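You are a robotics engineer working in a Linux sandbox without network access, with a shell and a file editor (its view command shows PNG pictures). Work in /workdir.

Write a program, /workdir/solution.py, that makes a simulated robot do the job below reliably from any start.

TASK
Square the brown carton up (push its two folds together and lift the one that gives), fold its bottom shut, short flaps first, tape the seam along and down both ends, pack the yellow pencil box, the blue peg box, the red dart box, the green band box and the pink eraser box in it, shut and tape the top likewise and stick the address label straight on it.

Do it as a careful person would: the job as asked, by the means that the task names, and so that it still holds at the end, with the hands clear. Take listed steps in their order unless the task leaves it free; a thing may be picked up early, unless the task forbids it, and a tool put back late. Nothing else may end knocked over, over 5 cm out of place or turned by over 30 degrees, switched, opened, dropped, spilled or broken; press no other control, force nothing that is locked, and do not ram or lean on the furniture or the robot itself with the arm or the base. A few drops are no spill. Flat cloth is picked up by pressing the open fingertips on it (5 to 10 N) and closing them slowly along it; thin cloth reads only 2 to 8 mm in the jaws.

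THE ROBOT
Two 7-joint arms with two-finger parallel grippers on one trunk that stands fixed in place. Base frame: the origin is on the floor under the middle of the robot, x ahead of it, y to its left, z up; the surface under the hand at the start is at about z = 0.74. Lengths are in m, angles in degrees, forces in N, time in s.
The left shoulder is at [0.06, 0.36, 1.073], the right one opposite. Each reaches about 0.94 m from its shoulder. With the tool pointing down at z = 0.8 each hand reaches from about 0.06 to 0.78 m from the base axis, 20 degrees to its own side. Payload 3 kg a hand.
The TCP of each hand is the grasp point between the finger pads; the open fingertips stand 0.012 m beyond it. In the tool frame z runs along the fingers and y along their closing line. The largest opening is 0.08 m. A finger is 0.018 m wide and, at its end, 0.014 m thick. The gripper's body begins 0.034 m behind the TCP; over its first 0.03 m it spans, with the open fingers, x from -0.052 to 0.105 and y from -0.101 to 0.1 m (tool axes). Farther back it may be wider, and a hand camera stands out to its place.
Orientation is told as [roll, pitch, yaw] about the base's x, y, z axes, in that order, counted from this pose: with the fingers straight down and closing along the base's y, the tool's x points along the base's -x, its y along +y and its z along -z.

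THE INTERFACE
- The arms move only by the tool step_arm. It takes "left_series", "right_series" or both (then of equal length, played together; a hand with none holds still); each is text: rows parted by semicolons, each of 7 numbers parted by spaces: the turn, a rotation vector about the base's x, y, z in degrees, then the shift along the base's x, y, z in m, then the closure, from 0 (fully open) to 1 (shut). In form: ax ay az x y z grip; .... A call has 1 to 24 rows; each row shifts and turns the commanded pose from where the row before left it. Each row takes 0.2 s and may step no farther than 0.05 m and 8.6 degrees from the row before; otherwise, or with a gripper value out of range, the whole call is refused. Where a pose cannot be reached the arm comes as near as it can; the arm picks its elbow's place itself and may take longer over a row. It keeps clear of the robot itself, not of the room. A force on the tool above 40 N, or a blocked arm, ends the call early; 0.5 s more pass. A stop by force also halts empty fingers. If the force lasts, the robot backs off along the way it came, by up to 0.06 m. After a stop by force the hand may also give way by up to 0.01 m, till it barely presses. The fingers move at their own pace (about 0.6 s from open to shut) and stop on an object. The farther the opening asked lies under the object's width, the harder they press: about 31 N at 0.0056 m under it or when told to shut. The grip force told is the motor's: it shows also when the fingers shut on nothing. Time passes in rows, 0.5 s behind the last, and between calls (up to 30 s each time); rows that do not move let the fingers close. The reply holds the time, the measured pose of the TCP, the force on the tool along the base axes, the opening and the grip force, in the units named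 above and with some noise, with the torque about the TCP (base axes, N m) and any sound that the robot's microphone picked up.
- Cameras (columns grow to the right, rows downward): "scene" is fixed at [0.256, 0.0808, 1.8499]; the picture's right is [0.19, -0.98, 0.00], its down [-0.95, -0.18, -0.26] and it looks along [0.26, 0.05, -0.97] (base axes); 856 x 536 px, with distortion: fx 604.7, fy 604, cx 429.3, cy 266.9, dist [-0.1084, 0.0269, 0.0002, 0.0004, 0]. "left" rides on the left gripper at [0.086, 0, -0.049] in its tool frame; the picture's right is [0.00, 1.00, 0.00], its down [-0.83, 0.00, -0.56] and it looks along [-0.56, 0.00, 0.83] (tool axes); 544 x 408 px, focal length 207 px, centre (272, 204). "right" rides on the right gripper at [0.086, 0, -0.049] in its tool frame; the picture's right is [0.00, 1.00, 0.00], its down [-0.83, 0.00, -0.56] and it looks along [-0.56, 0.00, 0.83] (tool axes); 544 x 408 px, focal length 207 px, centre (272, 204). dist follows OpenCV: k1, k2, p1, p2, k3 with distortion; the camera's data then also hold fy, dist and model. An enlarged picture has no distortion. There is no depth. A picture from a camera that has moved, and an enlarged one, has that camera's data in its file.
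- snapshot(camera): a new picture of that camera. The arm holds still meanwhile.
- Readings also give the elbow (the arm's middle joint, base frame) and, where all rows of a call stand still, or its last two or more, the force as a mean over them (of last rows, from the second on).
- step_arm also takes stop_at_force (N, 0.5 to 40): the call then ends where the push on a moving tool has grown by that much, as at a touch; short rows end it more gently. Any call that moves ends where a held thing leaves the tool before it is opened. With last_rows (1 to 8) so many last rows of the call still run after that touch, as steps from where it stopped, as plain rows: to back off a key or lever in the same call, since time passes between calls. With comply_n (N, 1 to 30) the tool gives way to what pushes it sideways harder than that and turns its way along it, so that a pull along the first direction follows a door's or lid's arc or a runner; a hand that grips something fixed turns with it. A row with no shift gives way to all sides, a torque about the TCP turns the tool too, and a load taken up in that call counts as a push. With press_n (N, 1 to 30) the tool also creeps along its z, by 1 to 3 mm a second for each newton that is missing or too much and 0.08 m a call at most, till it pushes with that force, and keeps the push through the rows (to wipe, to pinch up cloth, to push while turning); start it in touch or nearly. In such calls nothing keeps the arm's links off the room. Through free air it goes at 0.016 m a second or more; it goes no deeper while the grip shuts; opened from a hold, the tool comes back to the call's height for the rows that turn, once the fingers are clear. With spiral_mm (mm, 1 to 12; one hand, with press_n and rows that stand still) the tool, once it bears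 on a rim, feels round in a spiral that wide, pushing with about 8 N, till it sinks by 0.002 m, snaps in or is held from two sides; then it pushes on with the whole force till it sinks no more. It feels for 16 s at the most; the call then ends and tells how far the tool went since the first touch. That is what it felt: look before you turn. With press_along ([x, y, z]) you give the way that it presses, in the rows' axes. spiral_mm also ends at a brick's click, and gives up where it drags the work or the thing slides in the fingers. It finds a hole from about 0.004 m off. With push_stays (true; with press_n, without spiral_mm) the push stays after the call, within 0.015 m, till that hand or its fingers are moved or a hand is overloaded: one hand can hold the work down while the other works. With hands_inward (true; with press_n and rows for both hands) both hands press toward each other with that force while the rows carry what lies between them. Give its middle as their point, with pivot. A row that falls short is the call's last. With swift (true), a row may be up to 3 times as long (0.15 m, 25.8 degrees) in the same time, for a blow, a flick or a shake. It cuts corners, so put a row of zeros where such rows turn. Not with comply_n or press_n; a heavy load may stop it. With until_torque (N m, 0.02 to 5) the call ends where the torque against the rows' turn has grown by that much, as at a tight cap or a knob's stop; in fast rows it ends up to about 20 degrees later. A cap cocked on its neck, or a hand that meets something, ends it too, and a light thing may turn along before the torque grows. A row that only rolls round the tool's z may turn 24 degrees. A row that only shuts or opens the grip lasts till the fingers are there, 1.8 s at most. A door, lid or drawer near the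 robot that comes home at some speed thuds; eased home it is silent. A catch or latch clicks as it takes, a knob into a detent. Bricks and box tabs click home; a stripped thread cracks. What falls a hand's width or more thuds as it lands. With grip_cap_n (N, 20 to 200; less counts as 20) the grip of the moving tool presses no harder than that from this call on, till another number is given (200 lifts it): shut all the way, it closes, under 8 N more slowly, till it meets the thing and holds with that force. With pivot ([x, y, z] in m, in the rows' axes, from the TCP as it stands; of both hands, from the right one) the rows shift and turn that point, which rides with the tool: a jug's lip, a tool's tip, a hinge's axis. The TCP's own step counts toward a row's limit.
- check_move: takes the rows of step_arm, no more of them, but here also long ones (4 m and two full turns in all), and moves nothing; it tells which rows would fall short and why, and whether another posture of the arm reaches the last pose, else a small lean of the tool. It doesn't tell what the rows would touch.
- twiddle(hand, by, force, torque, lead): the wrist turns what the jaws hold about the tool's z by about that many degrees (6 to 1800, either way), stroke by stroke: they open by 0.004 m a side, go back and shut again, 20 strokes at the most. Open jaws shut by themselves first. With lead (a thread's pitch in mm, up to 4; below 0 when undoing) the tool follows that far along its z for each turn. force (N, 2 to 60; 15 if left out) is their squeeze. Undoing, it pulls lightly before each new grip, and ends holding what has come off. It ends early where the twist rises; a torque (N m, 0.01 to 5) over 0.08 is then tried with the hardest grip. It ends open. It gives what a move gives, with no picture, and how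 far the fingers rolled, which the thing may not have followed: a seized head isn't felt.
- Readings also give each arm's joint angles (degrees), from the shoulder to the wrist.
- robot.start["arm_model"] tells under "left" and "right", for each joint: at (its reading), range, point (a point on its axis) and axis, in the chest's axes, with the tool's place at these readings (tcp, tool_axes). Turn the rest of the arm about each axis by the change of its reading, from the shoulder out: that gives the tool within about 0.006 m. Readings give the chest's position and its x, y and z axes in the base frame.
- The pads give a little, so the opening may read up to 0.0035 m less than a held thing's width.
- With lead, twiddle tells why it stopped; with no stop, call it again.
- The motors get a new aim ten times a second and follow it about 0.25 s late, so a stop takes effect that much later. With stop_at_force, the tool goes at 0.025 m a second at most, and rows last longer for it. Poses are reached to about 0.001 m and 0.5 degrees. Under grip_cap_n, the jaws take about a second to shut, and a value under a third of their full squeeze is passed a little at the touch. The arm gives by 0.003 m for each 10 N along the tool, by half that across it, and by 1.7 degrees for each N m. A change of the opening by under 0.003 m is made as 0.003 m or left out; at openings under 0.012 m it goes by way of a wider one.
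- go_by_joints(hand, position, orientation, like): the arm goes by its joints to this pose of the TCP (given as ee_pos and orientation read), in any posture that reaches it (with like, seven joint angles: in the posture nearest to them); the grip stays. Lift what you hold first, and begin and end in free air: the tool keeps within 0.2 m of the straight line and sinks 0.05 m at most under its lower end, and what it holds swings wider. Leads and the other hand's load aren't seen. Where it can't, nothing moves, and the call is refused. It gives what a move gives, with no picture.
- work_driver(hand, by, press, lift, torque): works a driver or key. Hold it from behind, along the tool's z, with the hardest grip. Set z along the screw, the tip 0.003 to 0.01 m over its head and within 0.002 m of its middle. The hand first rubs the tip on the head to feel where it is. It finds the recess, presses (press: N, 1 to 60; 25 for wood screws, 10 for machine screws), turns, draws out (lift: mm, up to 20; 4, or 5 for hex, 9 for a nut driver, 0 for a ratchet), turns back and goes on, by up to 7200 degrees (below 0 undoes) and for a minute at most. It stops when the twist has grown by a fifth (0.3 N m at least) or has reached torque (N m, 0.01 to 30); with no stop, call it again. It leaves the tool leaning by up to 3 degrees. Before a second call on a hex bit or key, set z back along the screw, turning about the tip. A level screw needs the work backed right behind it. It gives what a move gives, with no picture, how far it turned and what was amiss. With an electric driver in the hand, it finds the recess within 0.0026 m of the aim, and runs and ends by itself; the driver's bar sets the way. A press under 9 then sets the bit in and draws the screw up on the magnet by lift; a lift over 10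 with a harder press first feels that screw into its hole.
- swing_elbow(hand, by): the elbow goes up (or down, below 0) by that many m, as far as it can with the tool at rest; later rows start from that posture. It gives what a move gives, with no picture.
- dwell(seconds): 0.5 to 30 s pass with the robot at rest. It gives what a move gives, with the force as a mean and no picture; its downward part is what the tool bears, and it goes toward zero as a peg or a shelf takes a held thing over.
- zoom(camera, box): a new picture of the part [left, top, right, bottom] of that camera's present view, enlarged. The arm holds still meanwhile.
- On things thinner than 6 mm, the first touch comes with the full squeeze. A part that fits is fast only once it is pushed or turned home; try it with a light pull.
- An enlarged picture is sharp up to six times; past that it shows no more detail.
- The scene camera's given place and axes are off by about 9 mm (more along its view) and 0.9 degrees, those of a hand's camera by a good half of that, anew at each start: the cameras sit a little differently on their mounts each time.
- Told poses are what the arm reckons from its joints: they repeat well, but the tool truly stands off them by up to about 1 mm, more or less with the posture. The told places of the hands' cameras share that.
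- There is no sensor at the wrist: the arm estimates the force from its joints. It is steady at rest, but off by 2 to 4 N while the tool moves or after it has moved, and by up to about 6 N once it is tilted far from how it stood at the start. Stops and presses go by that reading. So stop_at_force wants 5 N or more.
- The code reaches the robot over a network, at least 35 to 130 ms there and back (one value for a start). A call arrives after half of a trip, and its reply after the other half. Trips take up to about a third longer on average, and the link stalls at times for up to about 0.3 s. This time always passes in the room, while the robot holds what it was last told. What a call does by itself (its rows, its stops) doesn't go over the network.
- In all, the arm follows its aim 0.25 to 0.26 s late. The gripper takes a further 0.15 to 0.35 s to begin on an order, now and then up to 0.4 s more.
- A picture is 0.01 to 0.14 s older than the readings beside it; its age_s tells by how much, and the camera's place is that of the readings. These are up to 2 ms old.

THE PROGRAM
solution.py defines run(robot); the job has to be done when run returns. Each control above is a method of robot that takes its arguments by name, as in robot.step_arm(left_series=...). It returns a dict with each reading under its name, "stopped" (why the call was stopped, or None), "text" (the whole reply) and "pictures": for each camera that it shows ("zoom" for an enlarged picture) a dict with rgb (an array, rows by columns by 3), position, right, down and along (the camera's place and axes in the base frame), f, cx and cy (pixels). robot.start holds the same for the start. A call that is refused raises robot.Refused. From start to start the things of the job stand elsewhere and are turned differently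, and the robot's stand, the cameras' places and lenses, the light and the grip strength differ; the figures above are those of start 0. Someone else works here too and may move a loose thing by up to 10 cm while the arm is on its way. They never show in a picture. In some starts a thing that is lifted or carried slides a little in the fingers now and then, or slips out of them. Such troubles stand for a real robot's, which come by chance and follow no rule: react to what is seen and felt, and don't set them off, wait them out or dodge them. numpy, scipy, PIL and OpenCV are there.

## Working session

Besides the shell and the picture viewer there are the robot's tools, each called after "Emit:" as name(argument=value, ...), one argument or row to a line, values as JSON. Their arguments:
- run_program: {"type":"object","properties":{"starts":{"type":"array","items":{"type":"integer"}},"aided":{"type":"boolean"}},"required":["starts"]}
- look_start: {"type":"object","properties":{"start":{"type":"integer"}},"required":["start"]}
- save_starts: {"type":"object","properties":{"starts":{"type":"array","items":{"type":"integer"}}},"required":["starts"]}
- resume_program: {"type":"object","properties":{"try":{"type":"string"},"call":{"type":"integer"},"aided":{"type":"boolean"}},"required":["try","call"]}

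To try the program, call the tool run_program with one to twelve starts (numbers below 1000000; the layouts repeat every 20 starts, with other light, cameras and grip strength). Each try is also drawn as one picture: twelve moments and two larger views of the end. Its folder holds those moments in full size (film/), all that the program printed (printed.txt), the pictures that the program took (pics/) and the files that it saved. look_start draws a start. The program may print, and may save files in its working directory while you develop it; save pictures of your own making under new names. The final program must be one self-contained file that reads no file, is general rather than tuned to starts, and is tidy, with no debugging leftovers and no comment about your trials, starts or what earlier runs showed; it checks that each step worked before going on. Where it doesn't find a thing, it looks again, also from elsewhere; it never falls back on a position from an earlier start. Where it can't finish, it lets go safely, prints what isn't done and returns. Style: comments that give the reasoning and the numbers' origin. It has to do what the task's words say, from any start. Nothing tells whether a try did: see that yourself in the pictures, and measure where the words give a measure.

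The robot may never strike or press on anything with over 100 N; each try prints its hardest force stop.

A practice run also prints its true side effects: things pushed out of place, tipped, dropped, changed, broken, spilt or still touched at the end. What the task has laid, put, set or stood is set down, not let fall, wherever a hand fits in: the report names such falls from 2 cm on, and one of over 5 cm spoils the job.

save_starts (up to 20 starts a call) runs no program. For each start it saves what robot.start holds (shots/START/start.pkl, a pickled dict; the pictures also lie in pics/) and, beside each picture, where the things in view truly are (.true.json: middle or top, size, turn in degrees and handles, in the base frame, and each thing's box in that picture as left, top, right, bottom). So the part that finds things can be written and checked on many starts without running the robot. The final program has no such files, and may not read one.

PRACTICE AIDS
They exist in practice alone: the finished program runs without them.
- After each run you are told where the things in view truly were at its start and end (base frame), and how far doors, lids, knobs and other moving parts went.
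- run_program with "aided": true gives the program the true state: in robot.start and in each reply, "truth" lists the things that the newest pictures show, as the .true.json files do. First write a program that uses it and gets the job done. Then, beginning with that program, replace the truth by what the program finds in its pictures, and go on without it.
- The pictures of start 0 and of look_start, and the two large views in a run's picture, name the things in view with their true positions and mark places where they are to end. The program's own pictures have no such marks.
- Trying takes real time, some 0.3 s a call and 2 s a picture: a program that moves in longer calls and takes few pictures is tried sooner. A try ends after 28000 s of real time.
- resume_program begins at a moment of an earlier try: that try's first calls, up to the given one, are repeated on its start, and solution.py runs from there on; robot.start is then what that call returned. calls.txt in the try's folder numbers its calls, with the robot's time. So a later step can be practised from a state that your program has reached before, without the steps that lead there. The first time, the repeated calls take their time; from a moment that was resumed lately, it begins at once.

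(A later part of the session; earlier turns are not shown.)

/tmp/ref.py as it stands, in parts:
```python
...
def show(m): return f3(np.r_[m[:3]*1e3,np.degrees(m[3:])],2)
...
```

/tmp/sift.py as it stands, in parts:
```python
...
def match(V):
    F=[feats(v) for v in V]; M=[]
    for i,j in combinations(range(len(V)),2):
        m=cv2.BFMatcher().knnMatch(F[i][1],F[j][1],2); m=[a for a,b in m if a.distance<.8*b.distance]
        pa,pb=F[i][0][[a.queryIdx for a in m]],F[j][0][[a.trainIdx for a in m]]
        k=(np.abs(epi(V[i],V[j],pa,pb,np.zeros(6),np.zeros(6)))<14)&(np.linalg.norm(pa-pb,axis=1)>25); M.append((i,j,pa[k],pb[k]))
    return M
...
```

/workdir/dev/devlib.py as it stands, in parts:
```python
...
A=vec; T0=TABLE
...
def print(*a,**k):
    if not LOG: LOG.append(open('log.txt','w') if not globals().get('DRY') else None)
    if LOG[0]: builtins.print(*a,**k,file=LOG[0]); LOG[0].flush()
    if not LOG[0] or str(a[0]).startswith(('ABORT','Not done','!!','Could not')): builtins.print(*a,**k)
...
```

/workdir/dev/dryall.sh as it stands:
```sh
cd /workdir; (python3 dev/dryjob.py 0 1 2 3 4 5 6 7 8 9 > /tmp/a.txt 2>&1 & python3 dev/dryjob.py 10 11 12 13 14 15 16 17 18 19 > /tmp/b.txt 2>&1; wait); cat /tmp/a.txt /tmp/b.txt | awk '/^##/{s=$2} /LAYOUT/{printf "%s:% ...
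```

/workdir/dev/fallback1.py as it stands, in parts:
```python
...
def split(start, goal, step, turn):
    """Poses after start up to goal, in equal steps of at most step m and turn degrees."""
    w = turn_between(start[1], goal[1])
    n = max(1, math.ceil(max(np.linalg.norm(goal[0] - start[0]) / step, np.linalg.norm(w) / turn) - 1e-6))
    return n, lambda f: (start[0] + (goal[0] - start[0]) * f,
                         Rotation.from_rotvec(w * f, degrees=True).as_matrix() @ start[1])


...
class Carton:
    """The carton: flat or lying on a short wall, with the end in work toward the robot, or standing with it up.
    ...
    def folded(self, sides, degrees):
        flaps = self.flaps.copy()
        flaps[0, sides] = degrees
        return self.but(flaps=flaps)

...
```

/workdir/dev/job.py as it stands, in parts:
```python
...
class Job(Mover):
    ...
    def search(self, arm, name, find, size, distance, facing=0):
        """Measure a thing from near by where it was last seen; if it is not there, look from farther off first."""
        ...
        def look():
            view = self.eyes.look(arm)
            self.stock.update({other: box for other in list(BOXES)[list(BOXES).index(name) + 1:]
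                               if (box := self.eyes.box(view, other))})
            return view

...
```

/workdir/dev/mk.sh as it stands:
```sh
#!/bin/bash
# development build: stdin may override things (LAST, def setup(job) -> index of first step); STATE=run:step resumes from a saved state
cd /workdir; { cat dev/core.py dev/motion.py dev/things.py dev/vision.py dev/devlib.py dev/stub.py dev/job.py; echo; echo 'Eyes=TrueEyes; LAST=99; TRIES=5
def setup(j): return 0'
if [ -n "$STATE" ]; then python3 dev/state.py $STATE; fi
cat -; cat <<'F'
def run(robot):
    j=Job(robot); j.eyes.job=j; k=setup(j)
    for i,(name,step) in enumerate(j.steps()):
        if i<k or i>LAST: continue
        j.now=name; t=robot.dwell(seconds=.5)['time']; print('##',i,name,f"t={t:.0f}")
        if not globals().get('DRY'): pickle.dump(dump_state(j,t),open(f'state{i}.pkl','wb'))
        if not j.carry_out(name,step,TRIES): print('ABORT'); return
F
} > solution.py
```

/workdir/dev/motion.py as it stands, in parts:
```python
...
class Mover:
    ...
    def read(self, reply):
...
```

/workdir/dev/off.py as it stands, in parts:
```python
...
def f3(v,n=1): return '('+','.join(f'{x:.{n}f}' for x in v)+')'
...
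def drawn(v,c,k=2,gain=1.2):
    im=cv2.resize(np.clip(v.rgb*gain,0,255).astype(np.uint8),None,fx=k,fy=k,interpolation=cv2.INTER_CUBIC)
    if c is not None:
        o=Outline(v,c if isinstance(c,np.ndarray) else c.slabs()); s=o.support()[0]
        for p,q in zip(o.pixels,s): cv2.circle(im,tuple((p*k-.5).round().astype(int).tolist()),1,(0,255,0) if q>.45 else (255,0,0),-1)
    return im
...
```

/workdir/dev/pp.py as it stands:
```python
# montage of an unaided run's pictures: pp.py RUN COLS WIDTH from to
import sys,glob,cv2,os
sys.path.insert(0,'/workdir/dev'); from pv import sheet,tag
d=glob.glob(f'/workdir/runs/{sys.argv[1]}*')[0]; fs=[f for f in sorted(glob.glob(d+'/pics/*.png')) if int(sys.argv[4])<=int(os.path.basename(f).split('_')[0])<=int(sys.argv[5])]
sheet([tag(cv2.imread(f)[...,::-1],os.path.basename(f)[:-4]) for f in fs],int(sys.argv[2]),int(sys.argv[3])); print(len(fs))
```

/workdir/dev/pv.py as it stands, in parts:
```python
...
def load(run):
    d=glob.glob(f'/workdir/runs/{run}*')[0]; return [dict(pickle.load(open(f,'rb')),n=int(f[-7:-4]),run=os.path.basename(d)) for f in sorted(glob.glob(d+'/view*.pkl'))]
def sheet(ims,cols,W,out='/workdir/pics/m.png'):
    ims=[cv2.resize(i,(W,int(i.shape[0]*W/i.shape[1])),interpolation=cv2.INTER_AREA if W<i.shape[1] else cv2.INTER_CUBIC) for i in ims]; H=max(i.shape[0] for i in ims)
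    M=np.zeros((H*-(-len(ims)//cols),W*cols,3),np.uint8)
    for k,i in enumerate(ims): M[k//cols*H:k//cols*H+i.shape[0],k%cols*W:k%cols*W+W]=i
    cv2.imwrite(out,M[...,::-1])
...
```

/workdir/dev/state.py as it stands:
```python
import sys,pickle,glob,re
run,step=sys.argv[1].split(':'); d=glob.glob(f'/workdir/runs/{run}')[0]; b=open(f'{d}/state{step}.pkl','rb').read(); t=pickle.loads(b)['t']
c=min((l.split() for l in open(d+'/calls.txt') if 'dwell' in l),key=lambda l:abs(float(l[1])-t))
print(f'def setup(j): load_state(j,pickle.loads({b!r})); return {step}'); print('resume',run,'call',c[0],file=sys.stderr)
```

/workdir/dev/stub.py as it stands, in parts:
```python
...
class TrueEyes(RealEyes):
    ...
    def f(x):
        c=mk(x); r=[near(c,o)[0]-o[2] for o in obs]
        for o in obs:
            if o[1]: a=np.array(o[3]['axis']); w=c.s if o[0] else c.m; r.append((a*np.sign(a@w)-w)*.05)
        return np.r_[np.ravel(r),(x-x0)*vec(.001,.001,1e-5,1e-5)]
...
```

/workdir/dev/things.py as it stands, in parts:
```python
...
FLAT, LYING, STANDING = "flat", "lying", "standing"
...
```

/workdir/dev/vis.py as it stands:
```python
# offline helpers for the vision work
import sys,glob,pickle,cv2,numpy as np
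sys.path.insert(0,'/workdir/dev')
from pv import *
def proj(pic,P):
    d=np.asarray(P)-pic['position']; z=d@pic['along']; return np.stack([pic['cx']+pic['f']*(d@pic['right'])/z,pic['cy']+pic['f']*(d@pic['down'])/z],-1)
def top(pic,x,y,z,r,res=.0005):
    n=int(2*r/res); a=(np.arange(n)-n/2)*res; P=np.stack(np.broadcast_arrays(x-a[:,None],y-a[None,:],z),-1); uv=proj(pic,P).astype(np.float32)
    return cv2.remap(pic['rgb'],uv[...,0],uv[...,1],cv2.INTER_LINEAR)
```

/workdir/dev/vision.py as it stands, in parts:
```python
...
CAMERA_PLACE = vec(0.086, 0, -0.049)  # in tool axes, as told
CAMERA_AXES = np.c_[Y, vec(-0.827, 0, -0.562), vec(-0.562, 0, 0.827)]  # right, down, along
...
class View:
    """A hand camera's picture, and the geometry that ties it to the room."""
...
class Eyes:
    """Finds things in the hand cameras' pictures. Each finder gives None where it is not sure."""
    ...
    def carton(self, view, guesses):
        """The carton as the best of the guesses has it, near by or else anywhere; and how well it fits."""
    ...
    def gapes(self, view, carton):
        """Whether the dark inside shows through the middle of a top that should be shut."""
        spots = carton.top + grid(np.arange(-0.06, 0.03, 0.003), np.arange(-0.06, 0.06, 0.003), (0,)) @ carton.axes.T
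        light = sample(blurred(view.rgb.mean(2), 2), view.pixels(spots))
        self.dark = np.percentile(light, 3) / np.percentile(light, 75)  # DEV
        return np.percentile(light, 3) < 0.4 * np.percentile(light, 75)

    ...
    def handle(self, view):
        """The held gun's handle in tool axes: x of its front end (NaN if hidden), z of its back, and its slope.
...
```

```bash
cd /workdir; dev/mk.sh </dev/null; time bash dev/dryall.sh; cat >> dev/off.py <<'E'
def picview(run,n,cam,width=.08):
    """a view from an unaided run's picture"""
    import glob; f=glob.glob(f'/workdir/runs/{run}/pics/{n:03d}_*.png')[0]; p=json.load(open(f[:-3]+'json')); p['rgb']=cv2.imread(f)[...,::-1]
    C=np.c_[p['right'],p['down'],p['along']]; R=Rotation.from_matrix(C@CAMERA_AXES.T).as_matrix()
    return View(types.SimpleNamespace(measured=(p['position']-R@CAMERA_PLACE,R),width=width),p,cam)
E
cat > /tmp/g.py <<'E'
exec(open('/workdir/dev/off.py').read())
e=Eyes(None); r=load('114_start139')[-1]
for k,c in r['cams'].items(): vars(e.cameras[k]).update(c)
shut=Carton(.538,.045,-4.5,0,STANDING,np.full((2,4),90)); ajar=shut.folded([2,3],45); ims=[]
for n in (668,684,700,689,705):
    v=picview('113_start139',n,e.cameras['right' if n in(689,705) else 'left']); c,q=e.carton(v,[shut,ajar]); g=e.gapes(v,c)
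    print(n,f3((c.x,c.y),4),f'{c.yaw:.1f} {c.skew:.1f}',f3(c.flaps[0],0),f'{q:.2f}',g,f'{e.dark:.2f}'); ims.append(drawn(v,c))
sheet(ims[1:],2,800)
E
python3 /tmp/g.py
```

```text
0:6/581 1:5/597 
14:   !audit left lim/wall/free/own/other (3.04,9.01,3.03,4.56,-0.03) (0.466,0.029,0.869) (33,25,1,113,15,66,-109)
2:6/588 3:5/593 4:5/602 5:8/618 
14:   !audit left lim/wall/free/own/other (3.04,3.29,3.03,4.56,-0.03) (0.466,0.029,0.869) (33,25,1,113,15,66,-109)
6:7/594 7:8/600 8:9/595 9:7/603 10:9/626 
14:   !audit left lim/wall/free/own/other (2.76,3.08,3.03,4.51,-0.03) (0.436,0.029,0.869) (36,22,0,119,17,64,-109)
11:6/610 
14:   !audit left lim/wall/free/own/other (2.98,2.70,3.03,4.55,-0.03) (0.460,0.029,0.869) (34,25,1,114,15,66,-109)
12:6/600 
14:   !audit left lim/wall/free/own/other (2.92,3.04,3.03,4.54,-0.03) (0.453,0.029,0.869) (34,24,1,116,16,65,-109)
13:5/586 
14:   !audit left lim/wall/free/own/other (3.04,3.09,3.03,4.56,-0.03) (0.466,0.029,0.869) (33,25,1,113,15,66,-109)
14:6/602 15:6/588 
14:   !audit left lim/wall/free/own/other (3.04,4.53,3.03,4.56,-0.03) (0.466,0.029,0.869) (33,25,1,113,15,66,-109)
16:6/595 17:7/589 18:8/585 
14:   !audit left lim/wall/free/own/other (3.04,6.69,3.03,4.56,-0.03) (0.466,0.029,0.869) (33,25,1,113,15,66,-109)
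19:8/601 
668 (0.5378,0.0501) -5.2 0.0 (90,90,90,90) 0.60 False 0.60
684 (0.5381,0.0505) -5.1 0.0 (90,90,90,90) 0.62 False 0.65
700 (0.5387,0.0513) -4.1 0.0 (90,90,90,90) 0.68 False 0.79
689 (0.5404,0.0472) -5.2 0.0 (90,90,76,58) 0.52 False 0.75
705 (0.5426,0.0435) -6.5 0.0 (90,90,74,77) 0.53 False 0.74
real	1m7.946s
user	2m8.720s
sys	0m4.424s
```

View /workdir/pics/m.png

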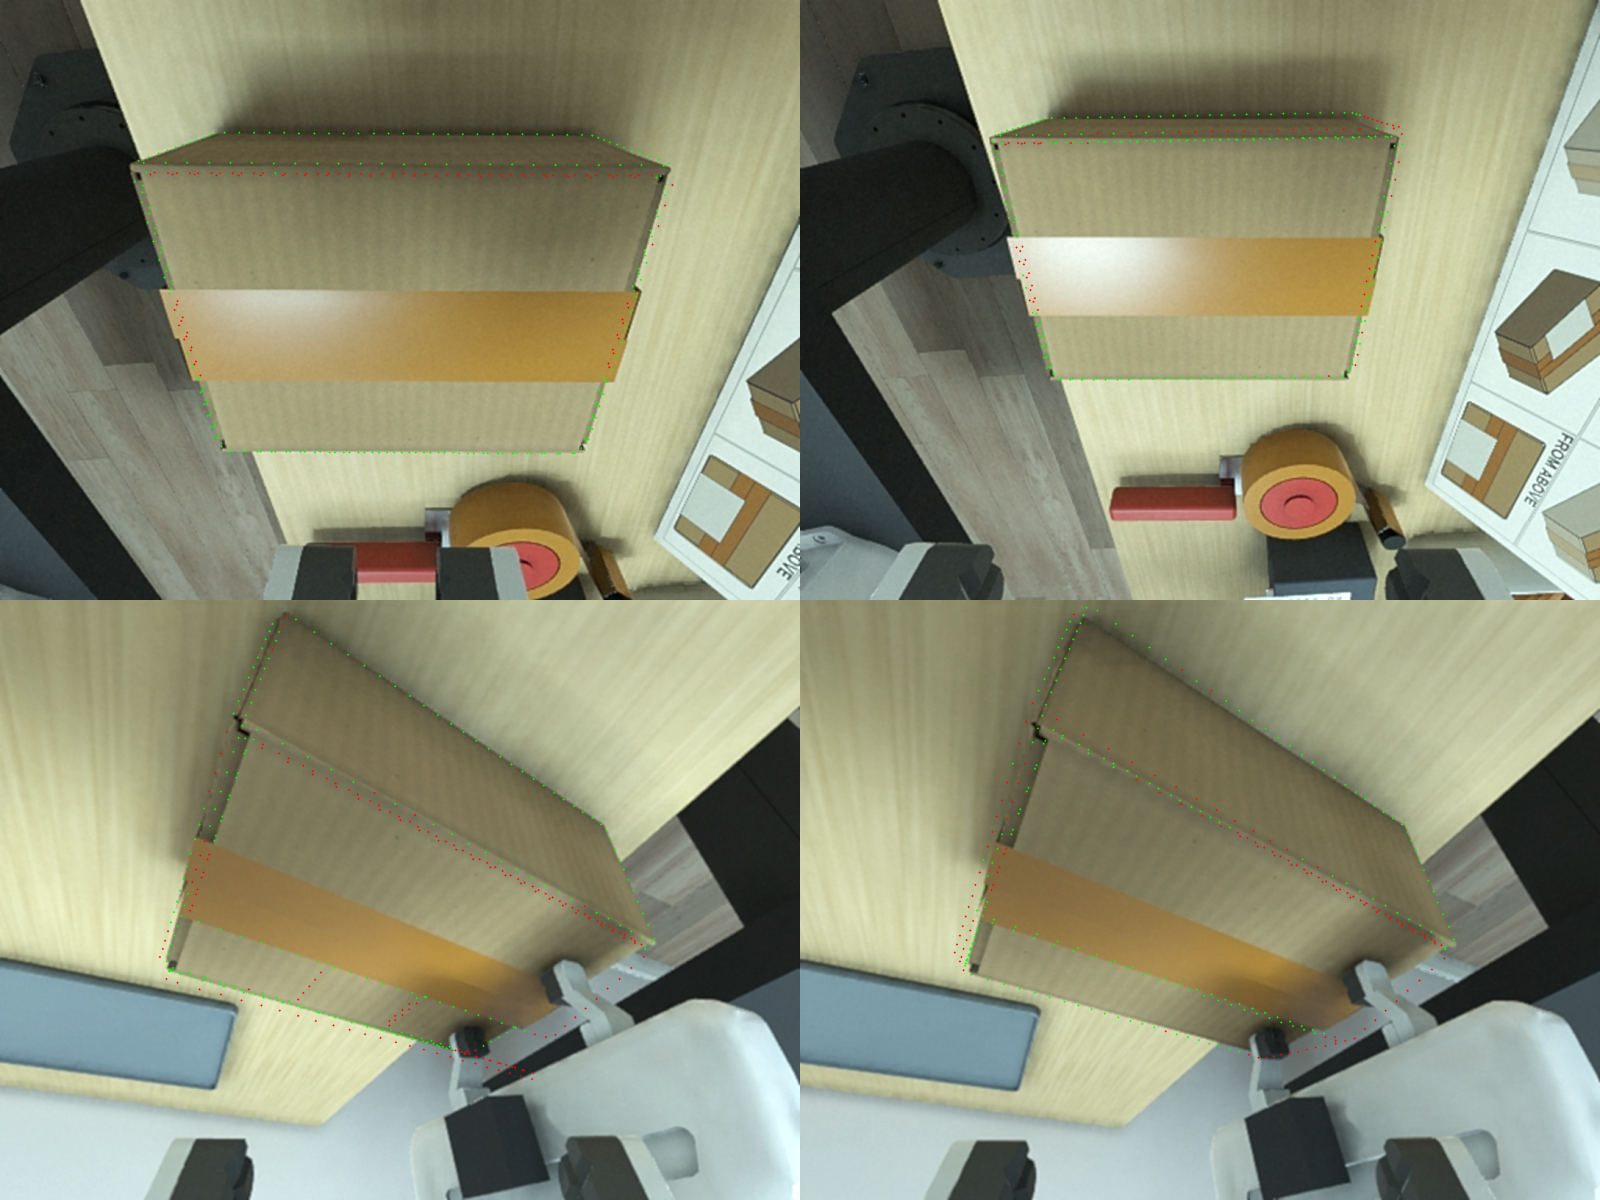

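```bash
cd /workdir; cat > /tmp/g.py <<'E'
exec(open('/workdir/dev/off.py').read())
e=Eyes(None); r=load('114_start139')[-1]
for k,c in r['cams'].items(): vars(e.cameras[k]).update(c)
import glob
for f in sorted(glob.glob('/workdir/runs/113_start139/pics/*_right.png')):
    n=int(f.split('/')[-1][:3])
    if n<140: continue
    v=picview('113_start139',n,e.cameras['right'],.022); h=e.handle(v); print(n,f3(v.tool[0],3),None if h is None else f3(h*(1e3,1e3,1)))
shut=Carton(.53,.045,-2,0,STANDING,np.full((2,4),90))
v=picview('113_start139',598,e.cameras['right']); c,q=e.carton(v,[shut]); print(f3((c.x,c.y),4),f'{c.yaw:.1f} {c.skew:.1f}',q)
E
python3 /tmp/g.py; awk '$1>=558 && $1<=613 {printf "%s:%s:%s ",$1,$2,substr($4,1,4)}' runs/113_start139/calls.txt
```

```text
141 (0.535,-0.233,0.808) None
145 (0.535,-0.233,0.768) (-0.0,-20.2,-8.1)
149 (0.677,0.060,1.179) (2.0,-20.1,-4.5)
200 (0.536,-0.232,0.808) None
205 (0.536,-0.232,0.768) (-0.2,-19.8,-8.2)
234 (0.523,-0.300,0.807) (-150.5,23.1,-7.7)
246 (0.521,-0.284,0.808) None
259 (0.519,-0.278,0.807) None
263 (0.522,-0.279,0.779) (-1.5,-9.0,-6.1)
266 (0.679,0.085,1.180) (-2.5,-8.0,-10.1)
290 (0.400,0.060,1.079) (nan,-8.3,-10.5)
354 (0.535,-0.231,0.808) None
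358 (0.535,-0.231,0.768) (-0.5,-19.7,-8.1)
364 (0.679,0.079,1.180) (0.7,-19.3,-7.9)
389 (0.399,0.053,1.081) (-1.1,-19.1,-8.0)
603 (0.537,-0.231,0.808) None
607 (0.537,-0.231,0.768) (-0.2,-19.9,-8.2)
611 (0.672,0.028,1.111) (0.7,-19.3,-7.9)
635 (0.394,0.061,1.011) (-0.4,-19.1,-8.0)
(0.5217,0.0438) -5.3 0.0 0.5227035
558:1048.5:snap 559:1050.1:step 560:1051.2:dwel 561:1052.8:step 562:1053.9:dwel 563:1054.7:step 564:1055.8:dwel 565:1056.6:step 566:1057.7:dwel 567:1059.8:step 568:1060.8:dwel 569:1063.5:step 570:1064.6:dwel 571:1067.4:step 572:1068.5:dwel 573:1070.2:step 574:1073.3:go_b 575:1076.3:go_b 576:1081.8:step 577:1082.8:step 578:1083.8:dwel 579:1085.1:step 580:1086.5:step 581:1086.6:snap 582:1090.6:step 583:1091.7:dwel 584:1093.7:step 585:1094.8:dwel 586:1095.8:step 587:1096.9:dwel 588:1098.1:step 589:1099.2:dwel 590:1102.2:step 591:1103.3:dwel 592:1104.2:step 593:1105.2:dwel 594:1106.1:step 595:1107.2:dwel 596:1108.0:step 597:1109.1:dwel 598:1109.9:step 599:1111.0:dwel 600:1111.8:step 601:1112.9:dwel 602:1115.5:step 603:1116.6:dwel 604:1118.2:step 605:1119.6:step 606:1123.4:go_b 607:1124.4:go_b 608:1127.8:step 609:1129.0:step 610:1130.1:dwel 611:1131.1:step 612:1133.9:go_b 613:1134.0:zoom 
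```

```bash
cd /workdir; dev/mk.sh <<'E'
def setup(j):
    j.now='x'
    for c,p,w in (('scene',A(.45,.05,.85),.45),('right',A(.43,.05,.82),.3)):
        j.look(p,w,c)
    j.show(); print(j.right.moment); j.q()
    return 99
E
```

```text
(no output)
```

Emit:
resume_program(
  try="113_start139",
  call=587,
  aided=true,
)

```text
start 139: the program ran to its end; ended at 1098 s after 4 calls; force stops 0; side effects: kit carton front top is still touched; kit gun is still touched; picture: runs/118_start139/film.png
truly, at the start (base frame, m): brown carton middle [0.536, 0.148, 0.742], turned -73.0 degrees; yellow pencil box middle [0.64, 0.357, 0.754], turned 93.0 degrees; brown carton inside top [0.498, 0.136, 0.813], turned -73.0 degrees; blue peg box middle [0.725, 0.358, 0.76], turned 93.0 degrees; red dart box middle [0.81, 0.365, 0.755], turned 93.0 degrees; green band box middle [0.67, 0.468, 0.761], turned 93.0 degrees; pink eraser box middle [0.77, 0.472, 0.757], turned 93.0 degrees; address label middle [0.613, -0.371, 0.815], turned -88.0 degrees; brown carton back bottom flap middle [0.5, -0.01, 0.751], turned to 0.0 degrees (shut 90.0, open 0.0); brown carton back wall middle [0.577, 0.015, 0.751], turned to 178.0 degrees (shut 90.0, open 0.0); brown carton front bottom flap middle [0.458, 0.124, 0.742], turned to 0.0 degrees (shut 90.0, open 0.0); brown carton left bottom flap middle [0.453, 0.154, 0.748], turned to 0.0 degrees (shut 90.0, open 0.0); red tape gun middle [0.574, -0.22, 0.769], turned -4.0 degrees; brown carton left wall middle [0.527, 0.177, 0.748], turned to 2.0 degrees (shut 90.0, open 0.0); grey stock tray middle [0.723, 0.408, 0.746], turned 93.0 degrees; brown carton left top flap middle [0.601, 0.2, 0.748], turned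 to 0.0 degrees (shut 90.0, open 0.0)
truly, at the end (base frame, m): brown carton middle [0.537, 0.119, 0.787], turned -6.0 degrees; yellow pencil box middle [0.575, 0.046, 0.757], turned 83.0 degrees; brown carton inside top [0.53, 0.047, 0.748], turned -6.0 degrees; blue peg box middle [0.526, 0.048, 0.759], turned 82.0 degrees; red dart box middle [0.48, 0.051, 0.758], turned 82.0 degrees; green band box middle [0.571, 0.042, 0.784], turned 83.0 degrees; pink eraser box middle [0.484, 0.049, 0.782], turned 83.0 degrees; address label middle [0.613, -0.371, 0.815], turned -88.0 degrees; red tape gun middle [0.301, 0.072, 0.927], turned -7.0 degrees; brown carton front top flap middle [0.533, 0.083, 0.833], turned to 90.2 degrees (shut 90.0, open 0.0); brown carton back top flap middle [0.528, 0.011, 0.833], turned to 90.1 degrees (shut 90.0, open 0.0); brown carton back wall middle [0.525, -0.024, 0.787], turned to 90.9 degrees (shut 90.0, open 0.0); brown carton front bottom flap middle [0.533, 0.083, 0.742], turned to 90.0 degrees (shut 90.0, open 0.0); brown carton back bottom flap middle [0.528, 0.011, 0.742], turned to 90.0 degrees (shut 90.0, open 0.0); brown carton left top flap middle [0.465, 0.054, 0.829], turned to 89.8 degrees (shut 90.0, open 0.0); brown carton left bottom flap middle [0.465, 0.054, 0.745], turned to 89.7 degrees (shut 90.0, open 0.0)
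truly, parts that move: brown carton back bottom flap turns from 90 (shut) to 0 (open) degrees: 0 at the start, -0.9 to 90.1 on the way, 90 at the end; brown carton back wall turns from 90 (shut) to 0 (open) degrees: 178 at the start, 45 to 178 on the way, 90.9 at the end; brown carton front bottom flap turns from 90 (shut) to 0 (open) degrees: 0 at the start, -1.3 to 90.1 on the way, 90 at the end; brown carton left bottom flap turns from 90 (shut) to 0 (open) degrees: 0 at the start, 0 to 109.3 on the way, 89.7 at the end; brown carton left wall turns from 90 (shut) to 0 (open) degrees: 2 at the start, 2 to 135 on the way, 89.1 at the end; brown carton left top flap turns from 90 (shut) to 0 (open) degrees: 0 at the start, 0 to 109.9 on the way, 89.8 at the end; brown carton front top flap turns from 90 (shut) to 0 (open) degrees: 0 at the start, 0 to 90.2 on the way, 90.2 at the end; brown carton back top flap turns from 90 (shut) to 0 (open) degrees: 0 at the start, -0.5 to 90.2 on the way, 90.1 at the end
```

```bash
cd /workdir; cat runs/118_start139/log.txt | cut -c1-200; python3 dev/pp.py 118_start139 2 800 1 999
```

```text
    {} [[0.537, 0.119, 0.787], -6.0, 90]
    {} [[0.537, 0.119, 0.787], -6.0, 90]
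[] |L (606,50,850) e(0.0,0.0,0.0) F(2.5,-0.1,5.0) w0.0 |R (261,78,920) e(0.0,0.0,0.0) F(-12.6,-0.1,11.9) w23.5
[-0.23 -0.78 -0.21]
   q (19,37,4,99,32,60,-141) (27,15,21,156,136,82,-66)
3
```

View /workdir/pics/m.png

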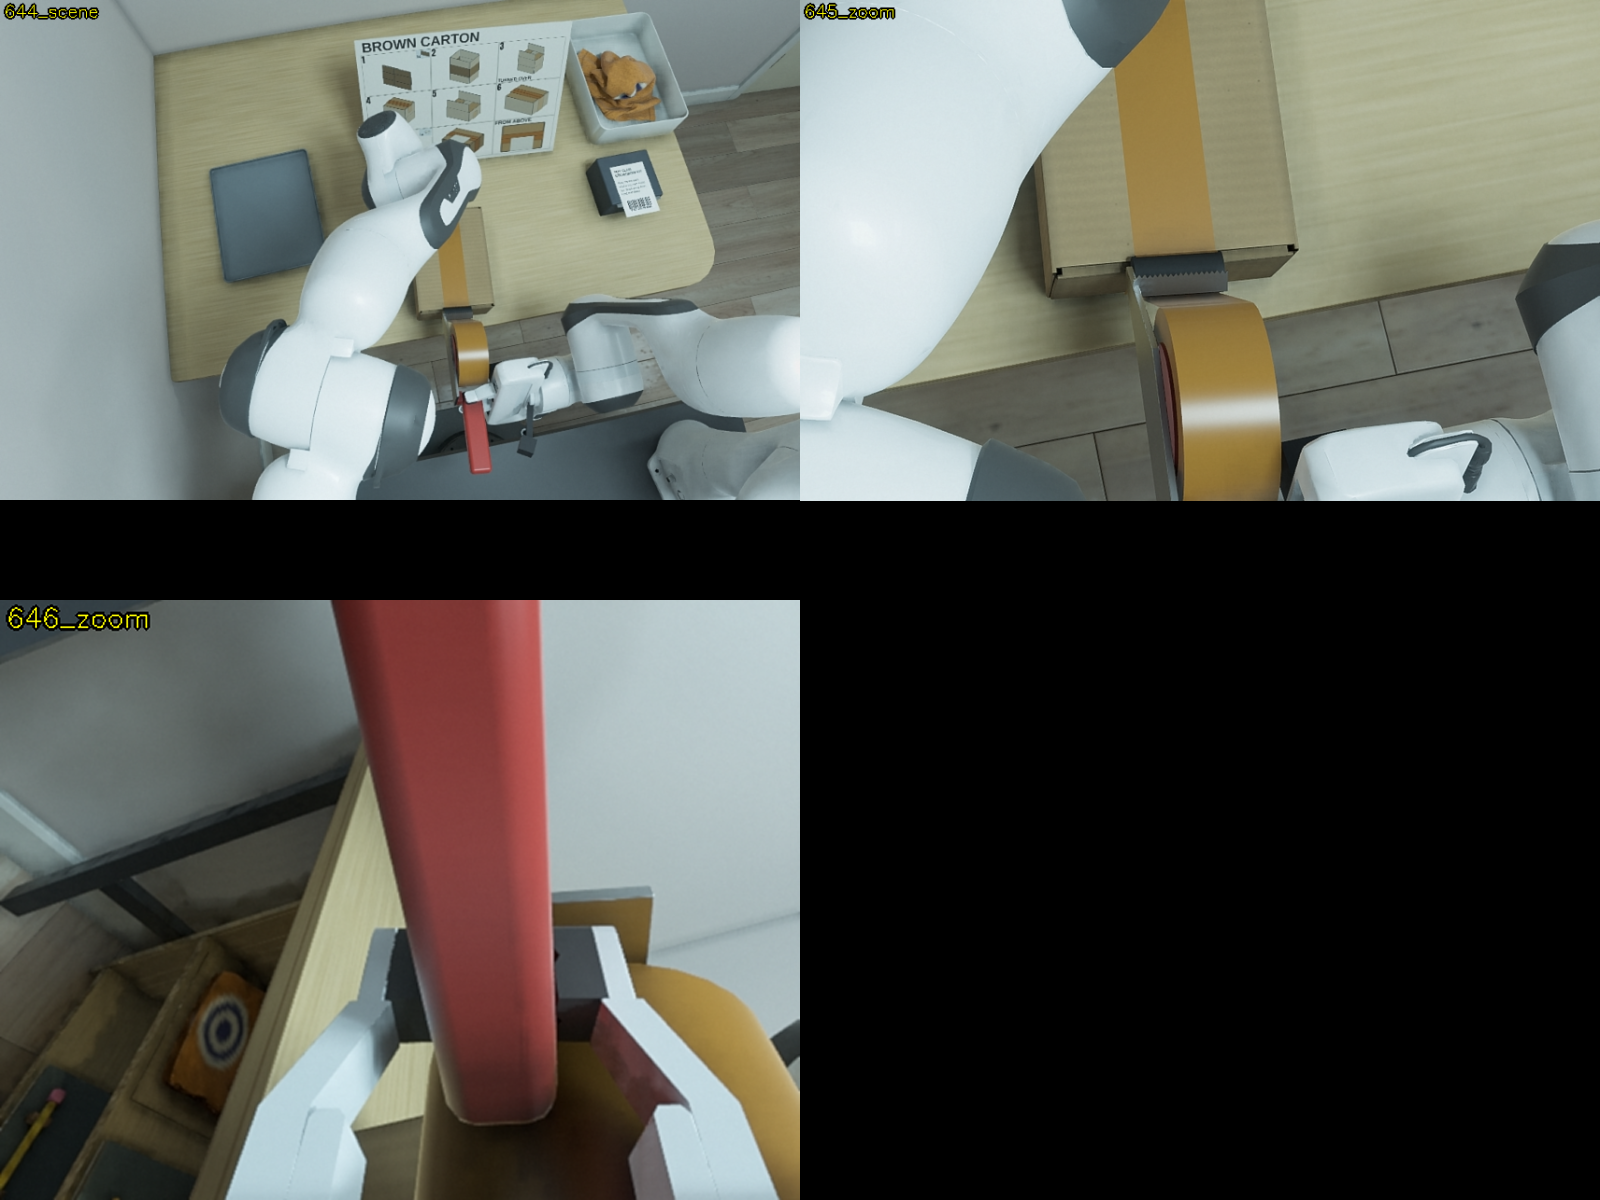

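```bash
cd /workdir; cat > dev/near.py <<'E'
import glob,re,sys
for f in sorted(glob.glob('/workdir/runs/'+(sys.argv[1] if len(sys.argv)>1 else '1[01]')+'*/log.txt')):
    L=open(f).read().split('\n'); g=re.findall(r'\[gun ([\d.]+)',open(f).read())
    for i,l in enumerate(L):
        if l.startswith('[(25.0,100.0,13.0)'):
            s=''
            for k in L[i+1:i+16]:
                m=re.match(r'\[\(([\d.]+),([\d.]+),(-?[\d.]+)\) M (-?[\d.]+)\].*F\((.*),(.*),(.*)\) w([\d.]+)(.*)',k)
                if not m or m[1]=='60.0': break
                s+=f" {m[2][:-2]}:{float(m[5]):.0f},{float(m[7]):.0f}"+('w'+m[8] if float(m[8])>22.3 else '')+('r' if 'rip' in m[9] else '')+('S' if 'snap' in m[9] else '')
            e=[re.search(r'd\((.*?),.*err \((.*?),',k) for k in L[i:i+24] if 'standing' in k and 'err' in k]; b=[re.search(r'err \((.*?),',k) for k in L[max(0,i-30):i] if 'standing' in k and 'err' in k]
            print(f[14:26],g[0],'err',b[-1][1] if b else '',s,'moved',f'{float(e[0][1])-float(e[0][2]):.0f}' if e else '')
E
python3 dev/near.py
```

```text
100_start110 20.7 err -1.1  118:1,-4 112:-2,-3r 112:-3,-3w22.6r 117:1,-5w22.6 115:1,-4w22.6 114:1,-4w22.6 113:-4,-4w22.6S moved 1
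100_start110 20.7 err -1.2  118:2,-5 112:-3,-5w22.6r 112:-4,-5w22.6r 117:1,-5w22.6 115:2,-5w22.6 114:2,-4w22.6 113:0,-4w22.6S moved 2
100_start110 20.7 err -1.0  118:-1,-4 112:-3,-4w22.6r 112:-1,-3w22.6r 117:3,-5w22.6 115:1,-5w22.6 114:2,-6w22.6 113:0,-4w22.6S moved 1
100_start110 20.7 err -0.7  118:1,-4 112:-3,-2w22.6r 112:-3,-4w22.6 117:1,-5w22.6 115:1,-6w22.6 114:2,-5w22.6 113:1,-6w22.6S moved 2
100_start110 20.7 err -1.1  118:-1,-3 112:-4,-3w22.6r 112:-2,-4w22.6r 117:0,-4w22.6 115:0,-5w22.6 114:2,-5w22.6 113:0,-4w22.6S moved 2
104_start110 20.8 err -0.9  118:-0,-4 112:-5,-4w22.6r 112:-2,-5w22.6r 117:3,-4w22.6 115:1,-5w22.6 114:2,-5w22.6 113:-2,-5w22.6S moved 2
105_start112 42.1 err -1.3  118:-1,1r 112:-7,1r 112:-5,2r 117:-2,1 115:-6,0S moved 3
105_start112 42.1 err -0.8  118:-1,2 112:-6,2r 112:-4,3r 117:-1,3 115:-1,3 114:-3,1S moved 2
105_start113 36.0 err -1.0  118:-2,-4 112:-8,-5r 112:-4,-4r 117:-1,-6 115:-2,-4S moved 2
105_start113 36.0 err -0.5  118:-1,-5 112:-8,-7r 112:-7,-6r 117:1,-6 115:-1,-7S moved 2
105_start114 39.9 err -1.7  118:-1,-4 112:-7,-3r 112:-6,-2r 117:-1,-4 115:0,-5 114:-3,-4S moved 3
105_start114 39.9 err -0.8  118:-2,-3 112:-6,-3r 112:-4,-3r 117:-0,-4 115:-1,-4 114:-3,-3S moved 2
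105_start115 40.4 err -1.0  118:-0,2 112:-6,1r 112:-5,0r 117:-1,0 115:-2,1S moved 2
107_start116 44.6 err -0.2  118:-3,-3 112:-8,-2r 112:-9,-2r 117:-4,-3S moved 1
107_start116 44.6 err 0.7  118:-4,-3r 112:-8,-3 112:-9,-2r 117:-2,-3 115:-4,-2S moved 3
107_start117 21.7 err -0.9  118:-2,-6 112:-6,-7w22.5r 112:-4,-5w22.8 117:-1,-8w22.8 115:-2,-7w22.8 114:-2,-7w22.8 113:-4,-9w22.8 112:-5,-8w22.8S moved 2
107_start117 21.7 err -1.2  118:-4,-6 112:-7,-8r 112:-6,-6 117:-3,-8 115:-4,-7 114:-4,-8 113:-5,-8S moved 2
107_start118 27.9 err -0.3  118:-3,-4 112:-7,-3r 112:-7,-3r 117:-3,-4 115:-3,-4 114:-5,-5S moved 2
107_start118 27.9 err -0.1  118:-2,-4 112:-7,-3r 112:-5,-4r 117:-1,-6 115:-2,-5 114:-4,-4S moved 1
107_start119 37.2 err -2.3  118:-3,-4 112:-8,-4r 112:-8,-4r 117:-4,-4 115:-3,-4 114:-7,-4S moved 3
107_start119 37.2 err 1.7  118:-5,-4r 112:-10,-4r 112:-8,-4r 117:-6,-5S moved 1
108_start120 38.4 err -0.2  118:-1,-6 112:-8,-6r 112:-7,-6r 117:-1,-7 115:-3,-8S moved 2
108_start121 24.2 err -0.4  118:-2,-2 112:-6,-2r 112:-5,-2w22.4r 117:0,-4w22.4 115:0,-4w22.4 114:-1,-4w22.4S moved 2
108_start121 24.2 err -0.7  118:-1,-4 112:-4,-4r 112:-4,-2r 117:1,-7 115:1,-6 114:0,-6 113:-3,-6S moved 2
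108_start122 35.3 err 0.0  118:-1,-4 112:-6,-3r 112:-6,-4r 117:-1,-4r 115:-4,-4S moved 0
108_start122 35.3 err -0.4  118:-2,-3 112:-7,-3r 112:-8,-3r 117:-2,-3 115:-5,-4S moved 2
108_start123 42.2 err -0.6  118:1,-5 112:-5,-5r 112:-3,-5r 117:1,-7r 115:-0,-7S moved 2
108_start123 42.2 err -0.6  118:2,-5 112:-6,-5r 112:-4,-4r 117:1,-6 115:-2,-6S moved 2
108_start124 31.5 err -1.2  118:-1,-2 112:-6,-2r 112:-6,-2r 117:-0,-4 115:-2,-4S moved 3
108_start124 31.5 err -0.6  118:-0,-4 112:-5,-5r 112:-2,-2r 117:-1,-4 115:-1,-4 114:-4,-3S moved 2
108_start125 44.1 err -1.0  118:-3,-2 112:-7,-2r 112:-7,-1r 117:-0,-1r 115:-2,-2S moved 2
108_start125 44.1 err -1.1  118:-0,-1 112:-5,-1r 112:-3,-2r 117:-2,-1 115:-3,-2 114:-2,-2S moved 2
108_start126 32.8 err 0.0  118:-4,-1 112:-10,-1r 112:-9,0r 117:-4,-3 115:-5,-2S moved 2
108_start127 20.8 err 2.7  118:-4,-3r 112:-7,-3w22.8r 112:-6,-3w22.8r 117:-3,-4w22.8 115:-3,-2w22.8 114:-5,-4w22.8S moved -2
108_start127 20.8 err 2.7  118:-5,-3r 112:-7,-2w22.4r 112:-5,-2w22.8rS 117:-2,-3w22.8 115:-3,-4w22.8 114:-3,-4w22.8 113:-5,-4w22.8S moved -2
110_start120 38.3 err 0.1  118:-5,-6r 112:-6,-6 112:-6,-6r 117:-1,-7 115:-3,-8S moved 4
111_start128 21.6 err -1.6  118:-0,-5 112:-3,-6r 112:-2,-4w22.5r 117:2,-6w22.5 115:2,-6w22.5 114:2,-6w22.5 113:0,-6w22.5S moved 2
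111_start128 21.6 err -1.6  118:2,-4 112:-3,-4r 112:-2,-4r 117:2,-6 115:2,-6 114:2,-6 113:-1,-5S moved 3
111_start129 22.7 err -0.0  118:-1,-2 112:-4,-4w22.6r 112:-2,-3w22.7 117:1,-3w22.6 115:0,-2w22.6 114:1,-4w22.6 113:-0,-4w22.6S moved 1
111_start129 22.7 err 2.1  118:-1,-4r 112:-3,-4w22.6r 112:-3,-5w22.8rS 117:1,-4w22.7 115:0,-4w22.7S moved -1
111_start130 43.7 err -0.5  118:1,-4 112:-5,-3r 112:-5,-3r 117:1,-4r 115:1,-4S moved 2
111_start130 43.7 err -0.2  118:-2,-3 112:-5,-4r 112:-5,-4r 117:2,-6 115:-0,-4 114:-1,-5S moved 2
111_start131 33.0 err 1.7  118:-1,-3r 112:-6,-3r 112:-4,-3r 117:0,-5 115:-2,-3S moved 2
111_start131 33.0 err 1.9  118:-1,-4r 112:-6,-3r 112:-6,-4r 117:-1,-6 115:-4,-5S moved 0
111_start132 23.3 err 0.2  118:-0,-4r 112:-5,-5w22.5r 112:-4,-2w22.5 117:-1,-5w22.5 115:-0,-6w22.5 114:0,-5w22.5S moved 1
111_start132 23.3 err -0.2  118:-1,-5 112:-4,-6w22.5r 112:-4,-3w22.5 117:2,-5w22.5 115:2,-7w22.5 114:0,-6w22.5 113:1,-4w22.5S moved 1
111_start133 21.9 err -0.6  118:4,-8 112:0,-9w22.5r 112:1,-8w22.5r 117:2,-9w22.5 115:1,-8w22.5 114:1,-8w22.5 113:-1,-7w22.5S moved 1
111_start133 21.9 err -0.5  118:-0,-10r 112:-2,-9w22.8r 112:-0,-9w22.8r 117:3,-8w22.8 115:3,-7w22.8 114:4,-10w22.8 113:0,-9w22.8S moved 1
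111_start134 25.1 err -0.5  118:-1,-5 112:-6,-6r 112:-4,-6r 117:0,-6 115:-0,-6 114:-3,-6S moved 2
111_start134 25.1 err -0.4  118:1,-5 112:-6,-5r 112:-4,-4r 117:0,-6 115:-1,-6S moved 2
111_start134 25.1 err 1.9  118:-2,-5r 112:-5,-5r 112:-5,-5w22.4r 117:0,-7w22.4 115:-1,-7w22.4S moved 0
111_start135 28.7 err -1.0  118:1,-5 112:-5,-4r 112:-4,-4r 117:1,-5 115:0,-5 114:-2,-5S moved 2
111_start135 28.7 err -0.3  118:-2,-5 112:-6,-5r 112:-4,-4w22.4r 117:-0,-6 115:-1,-6 114:-3,-5S moved 2
114_start139 31.2 err 0.3  118:-1,-3r 112:-5,-3r 112:-7,-3r 117:1,-3 115:-2,-2S moved 2
114_start139 31.2 err 0.5  118:-3,-3 112:-7,-3r 112:-5,-3r 117:-0,-4 115:-1,-4 114:-3,-3S moved 3
```

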